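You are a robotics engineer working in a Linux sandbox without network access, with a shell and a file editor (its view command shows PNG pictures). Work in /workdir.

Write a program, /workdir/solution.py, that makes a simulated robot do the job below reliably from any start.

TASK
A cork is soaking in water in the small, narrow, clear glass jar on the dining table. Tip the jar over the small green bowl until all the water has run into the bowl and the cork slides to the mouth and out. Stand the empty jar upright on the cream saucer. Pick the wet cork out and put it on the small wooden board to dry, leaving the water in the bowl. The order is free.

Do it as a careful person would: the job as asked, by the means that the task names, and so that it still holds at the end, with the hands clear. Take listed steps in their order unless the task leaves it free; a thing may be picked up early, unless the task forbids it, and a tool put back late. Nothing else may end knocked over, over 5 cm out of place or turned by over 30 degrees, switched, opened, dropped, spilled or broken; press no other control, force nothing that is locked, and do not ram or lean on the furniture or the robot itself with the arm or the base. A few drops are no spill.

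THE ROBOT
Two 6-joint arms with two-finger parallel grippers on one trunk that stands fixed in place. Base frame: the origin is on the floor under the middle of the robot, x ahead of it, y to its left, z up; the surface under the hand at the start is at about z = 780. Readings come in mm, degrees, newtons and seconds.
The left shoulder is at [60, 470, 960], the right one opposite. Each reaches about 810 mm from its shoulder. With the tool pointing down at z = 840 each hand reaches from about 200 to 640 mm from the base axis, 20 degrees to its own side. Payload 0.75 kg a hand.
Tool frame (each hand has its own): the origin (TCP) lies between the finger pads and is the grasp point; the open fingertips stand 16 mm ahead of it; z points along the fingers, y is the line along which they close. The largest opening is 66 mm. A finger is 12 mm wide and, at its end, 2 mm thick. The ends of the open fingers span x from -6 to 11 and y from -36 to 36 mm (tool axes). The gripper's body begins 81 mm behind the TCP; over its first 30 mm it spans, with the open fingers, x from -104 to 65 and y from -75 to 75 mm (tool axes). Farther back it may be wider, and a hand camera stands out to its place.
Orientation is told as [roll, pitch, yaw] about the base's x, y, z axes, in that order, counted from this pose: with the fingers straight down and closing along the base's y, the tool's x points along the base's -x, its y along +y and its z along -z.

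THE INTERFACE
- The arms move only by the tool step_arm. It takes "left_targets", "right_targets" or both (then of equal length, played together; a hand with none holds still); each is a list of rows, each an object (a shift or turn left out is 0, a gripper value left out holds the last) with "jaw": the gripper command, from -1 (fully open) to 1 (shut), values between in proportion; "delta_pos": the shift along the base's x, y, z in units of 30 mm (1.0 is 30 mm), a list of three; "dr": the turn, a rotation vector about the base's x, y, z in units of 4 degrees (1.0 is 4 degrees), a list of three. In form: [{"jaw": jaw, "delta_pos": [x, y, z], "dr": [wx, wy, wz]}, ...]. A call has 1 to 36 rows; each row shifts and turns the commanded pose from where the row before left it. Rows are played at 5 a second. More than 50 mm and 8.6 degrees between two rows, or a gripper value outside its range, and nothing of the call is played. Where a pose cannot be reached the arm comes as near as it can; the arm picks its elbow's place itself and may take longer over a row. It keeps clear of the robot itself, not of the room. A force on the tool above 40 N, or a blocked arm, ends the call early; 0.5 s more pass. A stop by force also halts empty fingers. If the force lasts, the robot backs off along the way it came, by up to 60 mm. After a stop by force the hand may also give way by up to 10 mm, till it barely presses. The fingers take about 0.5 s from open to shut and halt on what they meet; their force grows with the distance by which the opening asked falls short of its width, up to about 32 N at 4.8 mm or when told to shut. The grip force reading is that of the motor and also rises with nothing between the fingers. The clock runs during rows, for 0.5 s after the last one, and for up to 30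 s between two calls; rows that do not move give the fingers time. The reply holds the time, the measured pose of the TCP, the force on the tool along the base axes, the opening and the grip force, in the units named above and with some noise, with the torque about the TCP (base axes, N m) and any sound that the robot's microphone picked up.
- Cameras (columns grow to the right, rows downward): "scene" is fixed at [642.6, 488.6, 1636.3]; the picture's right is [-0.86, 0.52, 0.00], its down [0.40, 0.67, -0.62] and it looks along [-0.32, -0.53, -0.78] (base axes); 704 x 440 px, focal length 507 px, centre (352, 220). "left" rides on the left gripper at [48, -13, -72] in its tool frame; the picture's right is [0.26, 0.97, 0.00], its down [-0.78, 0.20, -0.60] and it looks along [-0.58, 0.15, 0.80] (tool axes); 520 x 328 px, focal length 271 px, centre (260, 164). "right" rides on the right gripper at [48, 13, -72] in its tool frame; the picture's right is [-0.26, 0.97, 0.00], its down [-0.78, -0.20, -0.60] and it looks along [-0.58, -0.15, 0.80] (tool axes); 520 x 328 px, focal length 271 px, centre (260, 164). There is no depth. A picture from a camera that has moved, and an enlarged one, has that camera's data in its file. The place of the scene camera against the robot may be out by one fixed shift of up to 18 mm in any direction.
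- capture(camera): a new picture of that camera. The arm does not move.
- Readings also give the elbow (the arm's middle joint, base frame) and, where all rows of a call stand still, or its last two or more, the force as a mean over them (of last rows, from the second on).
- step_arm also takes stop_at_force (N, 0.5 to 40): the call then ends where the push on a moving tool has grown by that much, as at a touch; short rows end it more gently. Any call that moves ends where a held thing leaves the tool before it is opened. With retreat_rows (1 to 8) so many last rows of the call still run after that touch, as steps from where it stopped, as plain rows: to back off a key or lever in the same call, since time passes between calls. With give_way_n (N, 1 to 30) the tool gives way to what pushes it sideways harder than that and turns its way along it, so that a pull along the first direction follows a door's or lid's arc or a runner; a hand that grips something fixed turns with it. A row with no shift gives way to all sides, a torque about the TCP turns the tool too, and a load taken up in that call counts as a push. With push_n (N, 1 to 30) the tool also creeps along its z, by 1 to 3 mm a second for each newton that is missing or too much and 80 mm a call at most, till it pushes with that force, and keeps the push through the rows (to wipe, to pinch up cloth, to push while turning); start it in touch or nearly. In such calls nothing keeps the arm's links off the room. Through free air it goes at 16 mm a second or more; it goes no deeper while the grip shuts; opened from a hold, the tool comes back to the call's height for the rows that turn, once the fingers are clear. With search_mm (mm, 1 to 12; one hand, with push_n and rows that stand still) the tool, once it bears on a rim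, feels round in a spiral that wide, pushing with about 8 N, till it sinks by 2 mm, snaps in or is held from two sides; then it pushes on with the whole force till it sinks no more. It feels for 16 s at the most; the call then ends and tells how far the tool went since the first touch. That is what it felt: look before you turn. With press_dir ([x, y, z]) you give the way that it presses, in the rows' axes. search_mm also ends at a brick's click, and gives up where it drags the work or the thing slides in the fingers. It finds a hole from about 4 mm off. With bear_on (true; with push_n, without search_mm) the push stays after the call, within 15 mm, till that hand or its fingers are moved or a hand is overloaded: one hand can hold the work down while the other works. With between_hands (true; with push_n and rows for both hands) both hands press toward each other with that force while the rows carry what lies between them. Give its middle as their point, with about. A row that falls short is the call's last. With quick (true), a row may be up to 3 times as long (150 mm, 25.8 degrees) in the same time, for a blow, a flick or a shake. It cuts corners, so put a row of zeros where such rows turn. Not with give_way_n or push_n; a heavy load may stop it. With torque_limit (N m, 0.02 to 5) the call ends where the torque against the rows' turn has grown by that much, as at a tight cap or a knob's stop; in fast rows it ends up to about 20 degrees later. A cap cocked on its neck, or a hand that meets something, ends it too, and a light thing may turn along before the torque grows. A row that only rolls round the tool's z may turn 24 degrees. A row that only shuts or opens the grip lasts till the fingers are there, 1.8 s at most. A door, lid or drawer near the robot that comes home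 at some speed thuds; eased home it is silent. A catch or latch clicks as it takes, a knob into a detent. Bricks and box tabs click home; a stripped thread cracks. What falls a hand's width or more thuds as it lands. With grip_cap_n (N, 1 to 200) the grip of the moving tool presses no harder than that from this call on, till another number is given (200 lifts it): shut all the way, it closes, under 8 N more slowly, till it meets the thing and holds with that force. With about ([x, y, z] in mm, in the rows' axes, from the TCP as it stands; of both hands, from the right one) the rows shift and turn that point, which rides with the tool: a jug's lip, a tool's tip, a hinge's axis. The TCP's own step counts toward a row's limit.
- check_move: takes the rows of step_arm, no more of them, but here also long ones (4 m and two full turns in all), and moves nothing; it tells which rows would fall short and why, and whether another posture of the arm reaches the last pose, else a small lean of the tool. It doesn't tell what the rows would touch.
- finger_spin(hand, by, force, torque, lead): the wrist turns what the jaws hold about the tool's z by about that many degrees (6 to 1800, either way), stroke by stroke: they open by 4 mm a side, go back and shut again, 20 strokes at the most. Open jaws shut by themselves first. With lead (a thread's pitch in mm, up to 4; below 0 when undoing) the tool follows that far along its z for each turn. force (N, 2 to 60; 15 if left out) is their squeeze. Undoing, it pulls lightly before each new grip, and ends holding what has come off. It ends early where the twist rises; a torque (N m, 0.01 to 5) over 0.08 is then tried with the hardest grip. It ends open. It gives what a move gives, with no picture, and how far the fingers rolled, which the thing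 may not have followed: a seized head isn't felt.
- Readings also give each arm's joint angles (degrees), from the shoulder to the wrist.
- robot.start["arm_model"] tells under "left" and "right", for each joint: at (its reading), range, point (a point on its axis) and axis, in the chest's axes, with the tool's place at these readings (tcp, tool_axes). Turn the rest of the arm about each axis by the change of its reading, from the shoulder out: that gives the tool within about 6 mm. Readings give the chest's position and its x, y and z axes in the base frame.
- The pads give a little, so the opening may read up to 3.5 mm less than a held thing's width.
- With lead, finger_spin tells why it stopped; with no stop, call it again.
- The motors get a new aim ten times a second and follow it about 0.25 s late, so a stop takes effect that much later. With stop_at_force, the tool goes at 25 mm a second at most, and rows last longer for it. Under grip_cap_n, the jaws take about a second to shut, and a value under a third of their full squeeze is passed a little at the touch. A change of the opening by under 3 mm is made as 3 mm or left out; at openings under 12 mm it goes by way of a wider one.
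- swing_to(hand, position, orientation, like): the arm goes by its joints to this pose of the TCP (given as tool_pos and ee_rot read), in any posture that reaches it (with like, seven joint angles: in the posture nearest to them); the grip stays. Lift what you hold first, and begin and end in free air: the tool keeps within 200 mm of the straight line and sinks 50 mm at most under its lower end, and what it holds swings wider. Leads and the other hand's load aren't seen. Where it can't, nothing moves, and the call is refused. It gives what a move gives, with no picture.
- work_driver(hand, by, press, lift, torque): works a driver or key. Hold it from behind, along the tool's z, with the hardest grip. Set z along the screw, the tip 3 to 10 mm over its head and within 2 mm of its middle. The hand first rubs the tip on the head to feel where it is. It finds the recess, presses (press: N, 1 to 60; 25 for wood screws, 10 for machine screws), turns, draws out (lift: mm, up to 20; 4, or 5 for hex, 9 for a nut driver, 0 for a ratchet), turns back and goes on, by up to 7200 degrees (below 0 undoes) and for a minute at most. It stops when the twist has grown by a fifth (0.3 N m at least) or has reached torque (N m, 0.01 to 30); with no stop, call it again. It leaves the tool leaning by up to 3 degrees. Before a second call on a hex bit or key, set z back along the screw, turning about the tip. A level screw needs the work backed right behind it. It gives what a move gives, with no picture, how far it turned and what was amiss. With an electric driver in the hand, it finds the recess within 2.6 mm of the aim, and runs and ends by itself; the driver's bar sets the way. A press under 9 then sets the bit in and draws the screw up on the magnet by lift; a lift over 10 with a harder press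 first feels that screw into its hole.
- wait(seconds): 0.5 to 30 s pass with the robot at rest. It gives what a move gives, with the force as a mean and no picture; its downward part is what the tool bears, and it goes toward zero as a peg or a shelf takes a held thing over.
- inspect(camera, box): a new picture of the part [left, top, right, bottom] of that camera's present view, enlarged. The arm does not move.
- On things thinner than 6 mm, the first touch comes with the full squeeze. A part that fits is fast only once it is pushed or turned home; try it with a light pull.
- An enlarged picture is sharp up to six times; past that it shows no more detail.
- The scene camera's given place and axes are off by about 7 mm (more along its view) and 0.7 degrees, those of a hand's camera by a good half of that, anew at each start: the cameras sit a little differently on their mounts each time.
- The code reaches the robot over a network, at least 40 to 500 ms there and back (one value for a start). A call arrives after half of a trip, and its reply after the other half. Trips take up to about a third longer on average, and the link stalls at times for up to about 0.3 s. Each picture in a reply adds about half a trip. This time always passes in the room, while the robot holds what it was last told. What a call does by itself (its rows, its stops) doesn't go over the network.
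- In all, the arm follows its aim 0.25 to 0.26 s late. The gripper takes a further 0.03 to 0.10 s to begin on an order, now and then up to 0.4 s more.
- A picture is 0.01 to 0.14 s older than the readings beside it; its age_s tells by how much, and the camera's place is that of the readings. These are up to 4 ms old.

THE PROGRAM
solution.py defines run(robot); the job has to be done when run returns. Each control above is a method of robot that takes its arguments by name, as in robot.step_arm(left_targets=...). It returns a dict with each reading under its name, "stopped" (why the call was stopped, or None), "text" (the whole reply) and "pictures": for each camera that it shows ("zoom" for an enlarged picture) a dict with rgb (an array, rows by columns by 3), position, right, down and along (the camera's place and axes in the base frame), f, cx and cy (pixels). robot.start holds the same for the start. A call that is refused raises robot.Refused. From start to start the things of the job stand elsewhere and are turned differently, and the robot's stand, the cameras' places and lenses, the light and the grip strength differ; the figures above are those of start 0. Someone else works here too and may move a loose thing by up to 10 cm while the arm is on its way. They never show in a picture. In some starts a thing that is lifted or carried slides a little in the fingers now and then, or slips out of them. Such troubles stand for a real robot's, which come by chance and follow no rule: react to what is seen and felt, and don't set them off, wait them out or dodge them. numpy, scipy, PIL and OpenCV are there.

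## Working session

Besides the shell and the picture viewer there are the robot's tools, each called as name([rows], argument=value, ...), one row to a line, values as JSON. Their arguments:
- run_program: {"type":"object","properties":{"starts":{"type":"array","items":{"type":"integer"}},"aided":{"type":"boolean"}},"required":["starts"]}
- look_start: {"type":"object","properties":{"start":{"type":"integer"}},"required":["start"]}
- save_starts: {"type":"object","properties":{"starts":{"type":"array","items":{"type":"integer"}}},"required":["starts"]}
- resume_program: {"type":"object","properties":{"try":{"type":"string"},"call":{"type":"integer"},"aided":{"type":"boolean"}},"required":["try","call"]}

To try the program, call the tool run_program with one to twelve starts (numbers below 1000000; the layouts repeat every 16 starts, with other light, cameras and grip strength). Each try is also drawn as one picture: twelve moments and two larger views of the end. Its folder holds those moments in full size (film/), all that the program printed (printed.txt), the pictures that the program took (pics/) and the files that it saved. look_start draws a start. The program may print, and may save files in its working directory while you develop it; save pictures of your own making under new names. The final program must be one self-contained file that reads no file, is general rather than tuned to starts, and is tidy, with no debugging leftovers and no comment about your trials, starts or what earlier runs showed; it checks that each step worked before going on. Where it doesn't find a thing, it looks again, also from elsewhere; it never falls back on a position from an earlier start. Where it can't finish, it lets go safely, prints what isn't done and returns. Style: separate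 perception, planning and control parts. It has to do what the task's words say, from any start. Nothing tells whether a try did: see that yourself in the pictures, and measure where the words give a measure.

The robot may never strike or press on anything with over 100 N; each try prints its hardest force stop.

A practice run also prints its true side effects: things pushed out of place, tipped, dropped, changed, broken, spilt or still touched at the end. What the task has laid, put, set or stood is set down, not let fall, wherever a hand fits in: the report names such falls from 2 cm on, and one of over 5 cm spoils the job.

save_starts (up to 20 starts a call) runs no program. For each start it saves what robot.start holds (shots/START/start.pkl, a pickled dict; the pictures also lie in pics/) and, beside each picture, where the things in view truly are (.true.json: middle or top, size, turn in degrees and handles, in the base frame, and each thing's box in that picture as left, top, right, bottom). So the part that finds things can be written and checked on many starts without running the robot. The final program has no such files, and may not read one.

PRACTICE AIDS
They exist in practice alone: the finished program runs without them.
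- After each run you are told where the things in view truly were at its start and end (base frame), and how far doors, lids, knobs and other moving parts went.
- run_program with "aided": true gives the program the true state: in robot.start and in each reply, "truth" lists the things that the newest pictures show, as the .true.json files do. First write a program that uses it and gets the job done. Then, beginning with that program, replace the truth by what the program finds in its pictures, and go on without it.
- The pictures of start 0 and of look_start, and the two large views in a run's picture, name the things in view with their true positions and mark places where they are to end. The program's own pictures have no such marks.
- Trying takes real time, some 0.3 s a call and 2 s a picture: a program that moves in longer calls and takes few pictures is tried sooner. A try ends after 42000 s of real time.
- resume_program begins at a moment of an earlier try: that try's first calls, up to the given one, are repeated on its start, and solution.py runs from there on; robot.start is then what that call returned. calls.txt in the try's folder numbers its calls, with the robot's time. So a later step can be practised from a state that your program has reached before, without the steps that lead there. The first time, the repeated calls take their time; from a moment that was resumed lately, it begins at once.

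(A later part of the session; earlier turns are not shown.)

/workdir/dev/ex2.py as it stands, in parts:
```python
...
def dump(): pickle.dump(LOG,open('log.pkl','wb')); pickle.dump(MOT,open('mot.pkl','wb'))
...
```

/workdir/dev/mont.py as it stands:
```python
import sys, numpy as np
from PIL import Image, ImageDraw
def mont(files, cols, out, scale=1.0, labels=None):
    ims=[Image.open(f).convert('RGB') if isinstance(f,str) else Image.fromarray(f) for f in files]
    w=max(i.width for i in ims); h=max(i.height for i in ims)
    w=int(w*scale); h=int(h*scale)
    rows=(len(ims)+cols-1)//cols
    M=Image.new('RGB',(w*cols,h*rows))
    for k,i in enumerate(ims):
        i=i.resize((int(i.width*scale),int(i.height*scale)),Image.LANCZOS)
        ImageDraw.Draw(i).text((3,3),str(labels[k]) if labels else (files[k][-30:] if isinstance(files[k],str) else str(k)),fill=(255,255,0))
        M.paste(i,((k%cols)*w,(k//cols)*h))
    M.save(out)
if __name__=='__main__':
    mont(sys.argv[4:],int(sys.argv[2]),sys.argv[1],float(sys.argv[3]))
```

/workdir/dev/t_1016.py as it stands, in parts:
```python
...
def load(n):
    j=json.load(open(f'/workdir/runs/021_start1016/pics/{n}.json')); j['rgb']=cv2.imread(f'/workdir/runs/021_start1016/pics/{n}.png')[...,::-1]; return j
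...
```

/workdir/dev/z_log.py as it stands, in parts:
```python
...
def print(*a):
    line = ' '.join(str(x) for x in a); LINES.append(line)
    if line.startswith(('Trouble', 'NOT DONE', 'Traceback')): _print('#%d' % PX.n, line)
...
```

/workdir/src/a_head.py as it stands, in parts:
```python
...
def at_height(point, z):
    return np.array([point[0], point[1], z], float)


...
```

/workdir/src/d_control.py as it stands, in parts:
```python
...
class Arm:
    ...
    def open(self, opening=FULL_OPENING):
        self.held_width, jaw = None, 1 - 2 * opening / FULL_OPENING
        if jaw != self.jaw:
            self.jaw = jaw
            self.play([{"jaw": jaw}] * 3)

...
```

save_starts(starts=[2020,2021,2022,2023,2024,2025,2026,2027,2028,2029,2030,2031,2032,2033,2034,2035,2036,2037,2038,2039])

```text
shots/2020: start.pkl, pics/000_scene.true.json, pics/000_right.true.json, pics/000_left.true.json
shots/2021: start.pkl, pics/000_scene.true.json, pics/000_right.true.json, pics/000_left.true.json
shots/2022: start.pkl, pics/000_scene.true.json, pics/000_right.true.json, pics/000_left.true.json
shots/2023: start.pkl, pics/000_scene.true.json, pics/000_right.true.json, pics/000_left.true.json
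shots/2024: start.pkl, pics/000_scene.true.json, pics/000_right.true.json, pics/000_left.true.json
shots/2025: start.pkl, pics/000_scene.true.json, pics/000_right.true.json, pics/000_left.true.json
shots/2026: start.pkl, pics/000_scene.true.json, pics/000_right.true.json, pics/000_left.true.json
shots/2027: start.pkl, pics/000_scene.true.json, pics/000_right.true.json, pics/000_left.true.json
shots/2028: start.pkl, pics/000_scene.true.json, pics/000_right.true.json, pics/000_left.true.json
shots/2029: start.pkl, pics/000_scene.true.json, pics/000_right.true.json, pics/000_left.true.json
shots/2030: start.pkl, pics/000_scene.true.json, pics/000_right.true.json, pics/000_left.true.json
shots/2031: start.pkl, pics/000_scene.true.json, pics/000_right.true.json, pics/000_left.true.json
shots/2032: start.pkl, pics/000_scene.true.json, pics/000_right.true.json, pics/000_left.true.json
shots/2033: start.pkl, pics/000_scene.true.json, pics/000_right.true.json, pics/000_left.true.json
shots/2034: start.pkl, pics/000_scene.true.json, pics/000_right.true.json, pics/000_left.true.json
shots/2035: start.pkl, pics/000_scene.true.json, pics/000_right.true.json, pics/000_left.true.json
shots/2036: start.pkl, pics/000_scene.true.json, pics/000_right.true.json, pics/000_left.true.json
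shots/2037: start.pkl, pics/000_scene.true.json, pics/000_right.true.json, pics/000_left.true.json
shots/2038: start.pkl, pics/000_scene.true.json, pics/000_right.true.json, pics/000_left.true.json
shots/2039: start.pkl, pics/000_scene.true.json, pics/000_right.true.json, pics/000_left.true.json
```

save_starts(starts=[2040,2041,2042,2043,2044,2045,2046,2047,2048,2049,2050,2051,2052,2053,2054,2055,2056,2057,2058,2059])

```text
shots/2040: start.pkl, pics/000_scene.true.json, pics/000_right.true.json, pics/000_left.true.json
shots/2041: start.pkl, pics/000_scene.true.json, pics/000_right.true.json, pics/000_left.true.json
shots/2042: start.pkl, pics/000_scene.true.json, pics/000_right.true.json, pics/000_left.true.json
shots/2043: start.pkl, pics/000_scene.true.json, pics/000_right.true.json, pics/000_left.true.json
shots/2044: start.pkl, pics/000_scene.true.json, pics/000_right.true.json, pics/000_left.true.json
shots/2045: start.pkl, pics/000_scene.true.json, pics/000_right.true.json, pics/000_left.true.json
shots/2046: start.pkl, pics/000_scene.true.json, pics/000_right.true.json, pics/000_left.true.json
shots/2047: start.pkl, pics/000_scene.true.json, pics/000_right.true.json, pics/000_left.true.json
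shots/2048: start.pkl, pics/000_scene.true.json, pics/000_right.true.json, pics/000_left.true.json
shots/2049: start.pkl, pics/000_scene.true.json, pics/000_right.true.json, pics/000_left.true.json
shots/2050: start.pkl, pics/000_scene.true.json, pics/000_right.true.json, pics/000_left.true.json
shots/2051: start.pkl, pics/000_scene.true.json, pics/000_right.true.json, pics/000_left.true.json
shots/2052: start.pkl, pics/000_scene.true.json, pics/000_right.true.json, pics/000_left.true.json
shots/2053: start.pkl, pics/000_scene.true.json, pics/000_right.true.json, pics/000_left.true.json
shots/2054: start.pkl, pics/000_scene.true.json, pics/000_right.true.json, pics/000_left.true.json
shots/2055: start.pkl, pics/000_scene.true.json, pics/000_right.true.json, pics/000_left.true.json
shots/2056: start.pkl, pics/000_scene.true.json, pics/000_right.true.json, pics/000_left.true.json
shots/2057: start.pkl, pics/000_scene.true.json, pics/000_right.true.json, pics/000_left.true.json
shots/2058: start.pkl, pics/000_scene.true.json, pics/000_right.true.json, pics/000_left.true.json
shots/2059: start.pkl, pics/000_scene.true.json, pics/000_right.true.json, pics/000_left.true.json
```

save_starts(starts=[2060,2061,2062,2063,2064,2065,2066,2067,2068,2069,2070,2071,2072,2073,2074,2075,2076,2077,2078,2079])

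```text
shots/2060: start.pkl, pics/000_scene.true.json, pics/000_right.true.json, pics/000_left.true.json
shots/2061: start.pkl, pics/000_scene.true.json, pics/000_right.true.json, pics/000_left.true.json
shots/2062: start.pkl, pics/000_scene.true.json, pics/000_right.true.json, pics/000_left.true.json
shots/2063: start.pkl, pics/000_scene.true.json, pics/000_right.true.json, pics/000_left.true.json
shots/2064: start.pkl, pics/000_scene.true.json, pics/000_right.true.json, pics/000_left.true.json
shots/2065: start.pkl, pics/000_scene.true.json, pics/000_right.true.json, pics/000_left.true.json
shots/2066: start.pkl, pics/000_scene.true.json, pics/000_right.true.json, pics/000_left.true.json
shots/2067: start.pkl, pics/000_scene.true.json, pics/000_right.true.json, pics/000_left.true.json
shots/2068: start.pkl, pics/000_scene.true.json, pics/000_right.true.json, pics/000_left.true.json
shots/2069: start.pkl, pics/000_scene.true.json, pics/000_right.true.json, pics/000_left.true.json
shots/2070: start.pkl, pics/000_scene.true.json, pics/000_right.true.json, pics/000_left.true.json
shots/2071: start.pkl, pics/000_scene.true.json, pics/000_right.true.json, pics/000_left.true.json
shots/2072: start.pkl, pics/000_scene.true.json, pics/000_right.true.json, pics/000_left.true.json
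shots/2073: start.pkl, pics/000_scene.true.json, pics/000_right.true.json, pics/000_left.true.json
shots/2074: start.pkl, pics/000_scene.true.json, pics/000_right.true.json, pics/000_left.true.json
shots/2075: start.pkl, pics/000_scene.true.json, pics/000_right.true.json, pics/000_left.true.json
shots/2076: start.pkl, pics/000_scene.true.json, pics/000_right.true.json, pics/000_left.true.json
shots/2077: start.pkl, pics/000_scene.true.json, pics/000_right.true.json, pics/000_left.true.json
shots/2078: start.pkl, pics/000_scene.true.json, pics/000_right.true.json, pics/000_left.true.json
shots/2079: start.pkl, pics/000_scene.true.json, pics/000_right.true.json, pics/000_left.true.json
```

```bash
cd /workdir/dev; cat > mk_scenes.py <<'E'
from common import *
out=[]
for n in sorted(int(x) for x in os.listdir('/workdir/shots')):
    st=pickle.load(open(f'/workdir/shots/{n}/start.pkl','rb')); TT=json.load(open(f'/workdir/shots/{n}/pics/000_scene.true.json'))['things']
    out.append((n,st['pictures']['scene'],{t['name']:at_height(t['centre'],781) for t in TT}))
have={o[0] for o in out}
for d in sorted(os.listdir('/workdir/runs')):
    n=int(d.split('start')[1])
    if n in have or not os.path.exists(f'/workdir/runs/{d}/log.pkl'): continue
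    try: st=pickle.load(open(f'/workdir/runs/{d}/log.pkl','rb'))[0][1]; out.append((n,st['pictures']['scene'],{t['name']:at_height(t['centre'],781) for t in st['truth']})); have.add(n)
    except Exception as e: pass
pickle.dump(out,open('/tmp/scenes.pkl','wb')); print(len(out))
for k in range(16): print(k,[tuple(np.round(o[1]['position'],-1).astype(int).tolist()) for o in out if o[0]%16==k][:5])
E
python mk_scenes.py
```

```text
273
0 [(640, 490, 1640), (670, 430, 1670), (140, -760, 1420), (510, 520, 1660), (580, 520, 1630)]
1 [(30, -1290, 1870), (750, 430, 1630), (160, -690, 1430), (180, -990, 1630), (740, -930, 1610)]
2 [(930, -370, 1520), (1040, 230, 1490), (810, 420, 1630), (360, -730, 1410), (630, -620, 1510)]
3 [(320, -650, 1550), (390, 540, 1700), (810, 460, 1600), (80, -690, 1420), (1360, -310, 1590)]
4 [(90, -1010, 1670), (580, 640, 1980), (500, 670, 1970), (410, 520, 1660), (540, 480, 1660)]
5 [(620, 410, 1680), (560, 420, 1700), (820, -920, 1640), (570, 640, 1990), (930, -1230, 1880)]
6 [(440, 510, 1660), (80, -1030, 1630), (140, -730, 1450), (180, -1070, 1590), (370, 690, 1980)]
7 [(310, -780, 1510), (390, 430, 1710), (510, 430, 1690), (570, 390, 1700), (560, 450, 1660)]
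8 [(500, 550, 1610), (370, 480, 1670), (450, 730, 1920), (730, 840, 1750), (280, -690, 1490)]
9 [(1380, -290, 1570), (610, 470, 1670), (420, 590, 1620), (590, 730, 1940), (730, -520, 1540)]
10 [(760, -560, 1560), (730, 520, 1560), (270, -770, 1440), (630, 480, 1650), (660, 470, 1640)]
11 [(90, 1320, 1800), (240, -1060, 1580), (820, 400, 1610), (130, -690, 1460), (250, -720, 1450)]
12 [(620, 430, 1640), (270, 440, 1650), (720, 360, 1660), (1070, 160, 1480), (60, 530, 1970)]
13 [(840, -80, 1720), (1030, -210, 1510), (870, 1250, 1770), (780, -690, 1430), (710, 310, 1690)]
14 [(1010, -1270, 1870), (470, 520, 1620), (420, 580, 1560), (360, 460, 1680), (660, 400, 1650)]
15 [(820, -1400, 1830), (480, 480, 1670), (720, 370, 1670), (680, 420, 1660), (240, -800, 1460)]
```

```bash
cd /workdir && wc -l src/*.py && cat src/a_head.py && cat src/b_see.py
```

```text
   92 src/a_head.py
  420 src/b_see.py
  217 src/c_plan.py
  184 src/d_control.py
  259 src/e_job.py
 1172 total
"""Empty a jar of water and a cork into a bowl, stand the jar on a saucer, put the cork on a board.

Lengths are in mm and angles in degrees, in the base frame unless said otherwise.
The arms' readings are off by several mm and degrees, differently in each posture, so every
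grasp and set-down is steered by the hand's own camera from close to its final posture.

Perception fits the outlines of known shapes to pictures. Planning turns what was seen into poses
and paths. Control plays them on an arm. The job strings these together: the left hand takes the
jar, the right hand the cork.
"""
from dataclasses import dataclass, replace

import cv2
import numpy as np
from scipy.optimize import least_squares
from scipy.spatial.transform import Rotation

TABLE_Z, TABLE_EDGE_X = 781.0, 260.0
JAR_RADIUS, JAR_HEIGHT, JAR_GRIP_HEIGHT = 26.0, 95.0, 65.0
BOWL_RADIUS, BOWL_HEIGHT, BOWL_FLOOR, BOWL_FLOOR_RADIUS = 70.0, 61.0, 5.0, 31.0
SAUCER_RADIUS, SAUCER_HEIGHT, SAUCER_FLOOR = 75.0, 17.0, 5.0
BOARD_SIDES, BOARD_HEIGHT = (160.0, 150.0), 20.0
CORK_RADIUS, CORK_LENGTH = 11.5, 40.0
FULL_OPENING = 66.0
WORK_AREA, WORK_RADIUS = np.array([300.0, 0.0, TABLE_Z]), 480.0  # all that the hands can reach
MOVED_AT_MOST = 130.0  # how far a thing may be from where it was last seen
SCENE_ERROR = 70.0  # how far the scene camera and a hand's camera may disagree


class Trouble(Exception):
    """A step could not be done."""


# ======================================================================== geometry

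UP = np.array([0.0, 0.0, 1.0])
FINGERS_DOWN = np.diag([-1.0, 1.0, -1.0])


def turn(axes, angles):
    return Rotation.from_euler(axes, angles, degrees=True).as_matrix()


def turn_by(vector):
    return Rotation.from_rotvec(vector, degrees=True).as_matrix()


def turn_between(first, second):
    """The rotation vector that takes one orientation to the other."""
    return Rotation.from_matrix(second @ first.T).as_rotvec(degrees=True)


def angle_between(first, second):
    return np.linalg.norm(turn_between(first, second))


def tool_axes(heading, dip, roll=0.0):
    """Fingers toward the heading and dipped below level, rolled about their own axis."""
    return turn("ZY", [heading, dip - 90]) @ FINGERS_DOWN @ turn("z", roll)


def heading_of(vector):
    return np.degrees(np.arctan2(vector[1], vector[0]))


def level(heading):
    return np.array([np.cos(np.radians(heading)), np.sin(np.radians(heading)), 0.0])


def apart(first, second):
    """Distance as seen from above."""
    return np.linalg.norm(np.asarray(first)[..., :2] - np.asarray(second)[..., :2], axis=-1)


def at_height(point, z):
    return np.array([point[0], point[1], z], float)


def rings(profile, count=48):
    """Points on a solid of revolution, from its (radius, height) pairs."""
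    angle = np.linspace(0, 2 * np.pi, count, endpoint=False)
    return np.vstack([np.c_[r * np.cos(angle), r * np.sin(angle), np.full(count, z)] for r, z in profile])


def lattice(xs, ys, zs):
    return np.array([[x, y, z] for x in xs for y in ys for z in zs], float)


def ramp(value, low, high):
    return np.clip((value - low) / (high - low), 0, 1)


# ======================================================================== perception

@dataclass
class View:
    """A picture with its camera. A hand camera's view may lean about the pivot, the TCP."""
    rgb: np.ndarray
    position: np.ndarray
    axes: np.ndarray
    focal: float
    centre: np.ndarray
    free: np.ndarray
    pivot: np.ndarray = None

    @staticmethod
    def of(picture, gains=1.0):
        rgb = np.asarray(picture["rgb"], np.float32) * gains
        u, _, v = np.linalg.svd(np.array([picture["right"], picture["down"], picture["along"]], float))
        return View(rgb, np.array(picture["position"], float), u @ v, picture["f"],
                    np.array([picture["cx"], picture["cy"]]) - 0.5, np.ones(rgb.shape[:2], bool))

    def depth(self, points):
        return (points - self.position) @ self.axes[2]

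    def project(self, points):
        local = (points - self.position) @ self.axes.T
        return local[..., :2] / np.maximum(local[..., 2:], 1.0) * self.focal + self.centre

    def scale(self, point):
        """Pixels for each mm at that point."""
        return self.focal / max(self.depth(point), 30.0)

    def leaned(self, lean):
        if self.pivot is None:
            return self
        rotation = turn_by([lean[0], lean[1], 0.0])
        return replace(self, position=self.pivot + rotation @ (self.position - self.pivot),
                       axes=self.axes @ rotation.T)

    def shows(self, pixels):
        height, width = self.free.shape
        inside = ((pixels > 2) & (pixels < [width - 3, height - 3])).all(-1)
        return inside & lookup(self.free, pixels)

    def cover(self, points):
        """The mask of the pixels within the convex outline of the points."""
        mask = np.zeros(self.free.shape, np.uint8)
        pixels = np.clip(self.project(points), -1e4, 1e4).round().astype(np.int32)
        return cv2.fillConvexPoly(mask, cv2.convexHull(pixels), 1) > 0

    def limited_to(self, thing):
        within = self.leaned(thing.lean).cover(thing.points()).astype(np.uint8)
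        return replace(self, free=self.free & (cv2.erode(within, np.ones((13, 13), np.uint8)) > 0))


def lookup(image, pixels):
    index = np.clip(pixels + 0.5, 0, [image.shape[1] - 1, image.shape[0] - 1]).astype(np.int32)
    return image[index[..., 1], index[..., 0]]


def interpolate(image, pixels):
    return cv2.remap(image, pixels.astype(np.float32), None, cv2.INTER_LINEAR, borderMode=cv2.BORDER_REPLICATE)


def blurred(image, sigma):
    return cv2.GaussianBlur(image, (0, 0), sigma)


def wider_than(image, width):
    """The image without its bright parts that are narrower than that many pixels."""
    disc = cv2.getStructuringElement(cv2.MORPH_ELLIPSE, (2 * int(width / 2) + 1,) * 2)
    return cv2.morphologyEx(image, cv2.MORPH_OPEN, disc)


def tints(view):
    """Log ratios of red and of blue to green, which hardly depend on the lighting."""
    log = np.log(blurred(view.rgb, 0.8) + 4)
    return log[..., 0] - log[..., 1], log[..., 2] - log[..., 1]


def white_balance(picture):
    """Gains for a camera's colours that give the cloth's beige stripes their usual tints."""
    view = View.of(picture)
    red, blue = tints(view)
    least, most = cv2.erode(red, np.ones((11, 11))), cv2.dilate(red, np.ones((5, 5)))
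    beige = (least < np.minimum(red - 0.2, 0)) & (most < red + 0.03) & (blue < -0.1) & (view.rgb[..., 1] > 50)
    if beige.sum() < 500:
        return 1.0
    return np.exp([0.15 - np.median(red[beige]), 0.0, -0.245 - np.median(blue[beige])], dtype=np.float32)


# Each field is high on its thing and falls by about 1 or more across the thing's outline.

def green_field(view, near):
    red, blue = tints(view)
    return ramp(-blue, 0.42, 0.66) * ramp(-red, -0.2, -0.05)


def cream_field(view, near):
    return np.log(blurred(view.rgb[..., 2], 0.7) + 10) / 0.4


def plank_field(view, near):
    """Redder than the cloth, without its stripes, and less red than the table."""
    red, _ = tints(view)
    unstriped = wider_than(red, 44 * view.scale(near))
    return (ramp(red, 0.19, 0.29) + ramp(unstriped, 0.08, 0.22)) / 2 * (1 - ramp(red, 0.45, 0.56))


def terracotta_field(view, near):
    return tints(view)[0] / 0.3


def cork_field(view, near):
    """Warmer than the water and the saucer, and not as green as the bowl."""
    red, blue = tints(view)
    return ramp(red, -0.1, 0.1) * ramp(red - blue, 0.25, 0.65)


def stray_cork_field(view, near):
    """Redder than the cloth, wider than its fringes and narrower than the board."""
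    reddish, scale = ramp(tints(view)[0], 0.19, 0.29), view.scale(near)
    return np.maximum(wider_than(reddish, 8 * scale) - wider_than(np.maximum(reddish, ~view.free), 40 * scale), 0)


def finger_field(view):
    """The fingers are darker or greyer than what lies behind them."""
    red, blue = tints(view)
    return np.clip(blue - red / 2, -0.35, 0.0) / 0.25 - np.log(blurred(view.rgb.mean(2), 0.7) + 40) / 0.5


def glass_field(view, near):
    """Dimming, in the mix of colours that best cancels the cloth's pattern around the place."""
    rgb = blurred(view.rgb, 0.8)
    around = view.cover(near + rings([(110, 0)], 12)) & view.free
    if around.sum() < 200:
        around = view.free
    slopes = np.vstack([cv2.Sobel(rgb, -1, dx, 1 - dx)[around][::3] for dx in (0, 1)]).astype(float)
    colour = np.median(rgb[around][::3], axis=0)
    weight = np.ones(len(slopes))
    for _ in range(3):
        mix = np.linalg.solve((slopes * weight[:, None]).T @ slopes + np.eye(3), colour)
        mix /= mix @ colour
        left_over = np.abs(slopes @ mix)
        weight = 1 / (1 + (left_over / (3 * np.median(left_over) + 1e-9)) ** 2)
    return -np.log(np.maximum(rgb @ mix.astype(np.float32), 0.15)) / 0.1


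@dataclass(frozen=True, eq=False)
class Shape:
    """Convex bodies about a thing's foot, one for each way it may look.

    The margin is the width compared across the outline. The doubts tell how far a fit may
    change the thing's height and the view's lean. The berth is kept when passing the thing.
    """
    name: str
    bodies: tuple
    field: object
    margin: float
    least_score: float
    yaws: tuple = (0.0,)
    height_doubt: float = 8.0
    lean_doubt: float = 2.5
    berth: float = 15.0
    ground_z: float = TABLE_Z
    support: "Shape" = None


JAR_BODY = rings([(JAR_RADIUS - 1, 0), (JAR_RADIUS, 3), (JAR_RADIUS, JAR_HEIGHT)])
BOWL_BODY = rings([(BOWL_RADIUS, BOWL_HEIGHT - 1), (68, 45), (59, 25), (43, 8), (30, 0)]) * [1.02, 0.97, 1]
BREAD_BOWL_BODY = rings([(140, 108), (138, 100), (112, 35), (85, 0)])
SAUCER_BODY = rings([(SAUCER_RADIUS, SAUCER_HEIGHT - 1), (45, 0)])
BOARD_BODY = lattice([-0.5, 0.5], [-0.5, 0.5], [0.1, 0.9]) * [*BOARD_SIDES, BOARD_HEIGHT]
STANDING_CORK = rings([(CORK_RADIUS, 0), (CORK_RADIUS, CORK_LENGTH - 1)], 24)
CORK_TOP = STANDING_CORK[24:]
LYING_CORK = (STANDING_CORK - CORK_LENGTH / 2 * UP)[:, ::-1] + CORK_RADIUS * UP
LEANING_CORK = (STANDING_CORK - CORK_LENGTH / 2 * UP) @ turn("y", 58).T + (CORK_RADIUS + 9) * UP

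JAR = Shape("jar", (JAR_BODY,), glass_field, 1.5, 0.6)
BOWL = Shape("bowl", (BOWL_BODY,), green_field, 5.0, 0.35, (0, 60, 120), lean_doubt=0.2)
BREAD_BOWL = Shape("bread bowl", (BREAD_BOWL_BODY,), terracotta_field, 10.0, 0.4, berth=30.0)
SAUCER = Shape("saucer", (SAUCER_BODY,), cream_field, 5.0, 0.5)
JAR_ON_SAUCER = replace(JAR, least_score=0.45, support=SAUCER)
BOARD = Shape("board", (BOARD_BODY,), plank_field, 8.0, 0.4, tuple(range(0, 180, 10)), lean_doubt=4.0)
CORK_ON_CLOTH = Shape("cork", (LYING_CORK, STANDING_CORK), stray_cork_field, 2.5, 0.45,
                      tuple(range(0, 360, 15)), height_doubt=0.3, lean_doubt=0.05)
CORK_IN_BOWL = replace(CORK_ON_CLOTH, bodies=(LYING_CORK, STANDING_CORK, LEANING_CORK), field=cork_field,
                       least_score=0.5, height_doubt=5.0, ground_z=TABLE_Z + BOWL_FLOOR)
CORK_ON_BOARD = replace(CORK_ON_CLOTH, bodies=(LYING_CORK, STANDING_CORK, CORK_TOP), field=cream_field,
                        least_score=0.5, ground_z=TABLE_Z + BOARD_HEIGHT)


@dataclass
class Sighting:
    """Where a thing's foot is, how well its outline matched, and how the view had to lean."""
    shape: Shape
    body: np.ndarray
    place: np.ndarray
    yaw: float = 0.0
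    score: float = -1.0
    lean: tuple = (0.0, 0.0)

    @property
    def sure(self):
        return self.score >= self.shape.least_score

    @property
    def radius(self):
        return apart(self.body, 0 * UP).max()

    @property
    def height(self):
        return self.body[:, 2].max()

    def points(self):
        return self.body @ turn("z", self.yaw).T + self.place


def outline(view, points, count):
    """Evenly spread points on the outline of a convex body, with their outward image normals."""
    pixels = view.project(points)
    hull = cv2.convexHull(pixels.astype(np.float32), returnPoints=False)[:, 0]
    after = np.roll(hull, -1)
    edges = pixels[after] - pixels[hull]
    lengths = np.linalg.norm(edges, axis=1) + 1e-9
    ends = np.cumsum(lengths)
    along = (np.arange(count) + 0.5) / count * ends[-1]
    edge = np.searchsorted(ends, along)
    share = ((ends[edge] - along) / lengths[edge])[:, None]
    normals = edges[edge][:, ::-1] * [1, -1] / lengths[edge][:, None]
    return points[hull[edge]] * share + points[after[edge]] * (1 - share), normals


def match(view, field, pixels, normals, margin):
    """The mean drop of the field across the visible part of an outline, from -1 to 1."""
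    inner, outer = pixels - margin * normals, pixels + margin * normals
    seen = view.shows(pixels)
    drop = np.clip(lookup(field, inner) - lookup(field, outer), -1, 1)
    return (drop * seen).sum(-1) / np.maximum(seen.sum(-1), 0.55 * seen.shape[-1])


def search(view, field, shape, body, near, radius, has_room):
    """The best matching place and yaw on a grid around a place."""
    step = max(shape.margin, 0.7 / view.scale(near))
    cell = np.arange(-5.5, 6) * step
    offsets = lattice(cell, cell, [0])
    cells = np.arange(-np.ceil(radius / step / 12), np.ceil(radius / step / 12) + 1) * 12 * step
    margin = max(1.5, shape.margin * view.scale(near))
    field = blurred(field, margin / 3)
    best = Sighting(shape, body, near)
    for yaw in shape.yaws if np.ptp(body[:, 0]) > np.ptp(body[:, 1]) + 1 else (0.0,):
        turned = body @ turn("z", yaw).T
        for middle in near + lattice(cells, cells, [0]):
            within = (apart(middle + offsets, near) <= radius) & has_room(shape, middle + offsets)
            if not within.any() or view.depth(middle + turned).min() < 20:
                continue
            points, normals = outline(view, middle + turned, 48)
            scores = match(view, field, view.project(points + offsets[within, None]), normals, margin)
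            if scores.max() > best.score:
                best = Sighting(shape, body, middle + offsets[within][scores.argmax()], yaw, scores.max())
    return best


def edges_near(view, field, pixels, normals, reach):
    """Along each normal, the steepest drop of the field: its pixel, and a weight from 0 to 1."""
    steps = np.linspace(-reach, reach, 2 * int(2 * reach) + 1)
    profiles = interpolate(field, pixels[:, None] + steps[:, None] * normals[:, None])
    drops = -np.gradient(cv2.GaussianBlur(profiles, (9, 1), 1.5), steps, axis=1)
    pick = (np.minimum(drops, 1.0) * (1 - 0.5 * (steps / reach) ** 2) + 0.01 * drops).argmax(1)
    found = pixels + steps[pick, None] * normals
    return found, ramp(drops[np.arange(len(pick)), pick], 0.02, 0.2) * view.shows(found) * view.shows(pixels)


def refine(view, field, guess):
    """Fit place, yaw and the view's lean to the edges along the outline."""
    shape = guess.shape
    start = np.r_[guess.place, guess.yaw, guess.lean]
    doubt = np.array([30, 30, 0.3 if view.pivot is None else shape.height_doubt, 40, *[shape.lean_doubt] * 2])
    margin = max(1.5, shape.margin * view.scale(guess.place))
    state = start
    for reach in (2 * margin + 3, margin + 2, margin / 2 + 2, 2.5):
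        leaned, rotation = view.leaned(state[4:]), turn("z", state[3])
        points, normals = outline(leaned, guess.body @ rotation.T + state[:3], 120)
        found, weight = edges_near(view, field, leaned.project(points), normals, reach)
        body = (points - state[:3]) @ rotation

        def misfit(x):
            pixels = view.leaned(x[4:]).project(body @ turn("z", x[3]).T + x[:3])
            miss = ((pixels - found) * normals).sum(1) / (reach / 3)
            return np.r_[weight * miss / np.sqrt(1 + miss ** 2) * 0.8, (x - start) / doubt]

        state = least_squares(misfit, state, x_scale=doubt, max_nfev=12).x
    fitted = replace(guess, place=state[:3], yaw=state[3], lean=state[4:])
    leaned = view.leaned(fitted.lean)
    points, normals = outline(leaned, fitted.points(), 120)
    return replace(fitted, score=match(view, field, leaned.project(points), normals, margin))


def find(view, shape, near, radius, has_room=lambda shape, places: True):
    """The best sighting of the shape within the radius, whatever its score."""
    if shape.support:
        view = view.limited_to(find(view, shape.support, at_height(near, TABLE_Z), radius + SAUCER_RADIUS))
    if shape.field is glass_field:
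        view = replace(view, free=view.free & (tints(view)[0] < 0.4) & (green_field(view, near) < 0.5))
    field = shape.field(view, near).astype(np.float32)
    guesses = [search(view, field, shape, body, near, radius, has_room) for body in shape.bodies]
    return max((refine(view, field, guess) if guess.score > 0 else guess for guess in guesses),
               key=lambda seen: seen.score)


def share(view, field, points):
    """Of the visible pixels within the points' outline, the part where a field is high."""
    within = view.cover(points) & view.free
    return (field(view, points.mean(0))[within] > 0.6).sum() / max(within.sum(), 1)


def held_jar_slide(view):
    """How far the upright jar has plainly slid down in the fingers."""
    foot = view.pivot - JAR_GRIP_HEIGHT * UP
    jar = max((find(view, JAR, foot - slide * UP, 12) for slide in range(-12, 40, 4)), key=lambda seen: seen.score)
    return foot[2] - jar.place[2] if jar.score > 0.75 else 0.0


class Scene:
    """Where the things stand: roughly by the scene camera, then better by the hands' cameras."""

    def __init__(self, picture):
        self.gains, self.shift, self.things = white_balance(picture), np.zeros(3), {}
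        for shape in (BOWL, BREAD_BOWL, SAUCER, BOARD):
            seen = self.survey(picture, shape)
            if seen.sure or shape is not BREAD_BOWL:
                self.things[shape] = seen

    def __getitem__(self, shape):
        return self.things[shape]

    def __iter__(self):
        return iter(self.things.values())

    def survey(self, picture, shape):
        """The things of the job are within reach. The bread bowl matters as far as it is near the bowl."""
        view = View.of(picture, self.gains)
        view.position += self.shift
        return find(view, shape, self[BOWL].place if shape is BREAD_BOWL else WORK_AREA, WORK_RADIUS, self.has_room)

    def has_room(self, shape, places):
        """Tells for each place whether the shape could stand there: on the table, and not within another thing."""
        radius = apart(shape.bodies[0], 0 * UP).max()
        room = places[:, 0] > TABLE_EDGE_X + radius / 2
        for thing in self:
            if thing.shape not in (shape, shape.support) and shape is not thing.shape.support:
                half_width = np.ptp(thing.body[:, :2], axis=0).min() / 2
                room &= apart(places, thing.place) > max(radius, half_width) + min(radius, half_width) / 3
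        return room

    def note(self, seen):
        """Take a hand's sighting. The first one tells by how much the scene camera is out."""
        if not self.shift.any() and seen.shape in self.things:
            error = (seen.place - self[seen.shape].place) * [1, 1, 0]
            self.shift = error * (np.linalg.norm(error) < SCENE_ERROR)
            self.things = {thing.shape: replace(thing, place=thing.place + self.shift) for thing in self}
        self.things[seen.shape] = seen


# One finger's visible edge in tool axes, y counted from its pad: back, tip, tip, back.
FINGER_EDGE = np.array([[25.1, 28.8, -57.0], [11.3, -0.2, 11.9], [1.4, -0.4, 11.2], [-23.2, 6.4, -57.0]])


def finger_edges(opening):
    edge = FINGER_EDGE + [0, opening / 2, 0]
    return [edge * [1, side, 1] for side in (-1, 1)]


def without_fingers(view, axes, opening):
    """The mask of the pixels that the fingers do not hide."""
    hidden = np.zeros(view.free.shape, np.uint8)
    for edge in finger_edges(opening):
        far_corner = np.array([edge[3, 0], 3 * edge[0, 1], edge[3, 2]])
        hidden |= view.cover(np.vstack([edge, far_corner]) @ axes.T + view.pivot)
    return cv2.dilate(hidden, np.ones((13, 13), np.uint8)) == 0


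def mount_shift(view, field, axes, opening):
    """How far the camera truly sits from its given place, in tool axes."""
    points, tangents = [], []
    for side, edge in zip((1, -1), finger_edges(opening)):
        for start, end, first, last in ((1, 0, 0.02, 0.3), (1, 2, 0.15, 0.85), (2, 3, 0.02, 0.3)):
            points.append(edge[start] + np.linspace(first, last, 14)[:, None] * (edge[end] - edge[start]))
            tangents.append(np.tile((edge[end] - edge[start]) * side * np.sign(end - start), (14, 1)))
    points = np.vstack(points) @ axes.T + view.pivot
    tangents = view.project(points + 0.01 * np.vstack(tangents) @ axes.T) - view.project(points)
    normals = tangents[:, ::-1] * [1, -1] / np.linalg.norm(tangents, axis=1)[:, None]
    across = np.arange(-10.0, 10.1, 1.0)
    shifts = lattice(across, across, np.arange(-21.0, 21.1, 1.5)) @ view.axes
    shift = shifts[match(view, blurred(field, 1.0), view.project(points - shifts[:, None]), normals, 3.0).argmax()]
    for reach in (5.0, 3.0):
        found, weight = edges_near(view, field, view.project(points - shift), normals, reach)
        shift = least_squares(lambda x: weight * ((view.project(points - x) - found) * normals).sum(1),
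                              shift, loss="cauchy").x
    return axes.T @ shift


class HandCamera:
    """Turns a hand's pictures into views. The open fingers in them tell how the camera sits on its mount."""

    def __init__(self, picture, position, axes, opening):
        view = View.of(picture)
        self.place, self.axes = axes.T @ (view.position - position), view.axes @ axes
        self.gains, self.shift, self.finger_fields = white_balance(picture), np.zeros(3), []
        self.view(picture, opening)

    def view(self, picture, opening):
        view = View.of(picture, self.gains)
        axes = view.axes.T @ self.axes
        view.pivot = view.position - axes @ self.place
        if opening > FULL_OPENING - 2 and len(self.finger_fields) < 6:
            self.finger_fields.append(finger_field(view))
            self.shift = mount_shift(view, np.mean(self.finger_fields, axis=0), axes, FULL_OPENING)
        view.position = view.position + axes @ self.shift
        view.free = without_fingers(view, axes, opening)
        return view
```

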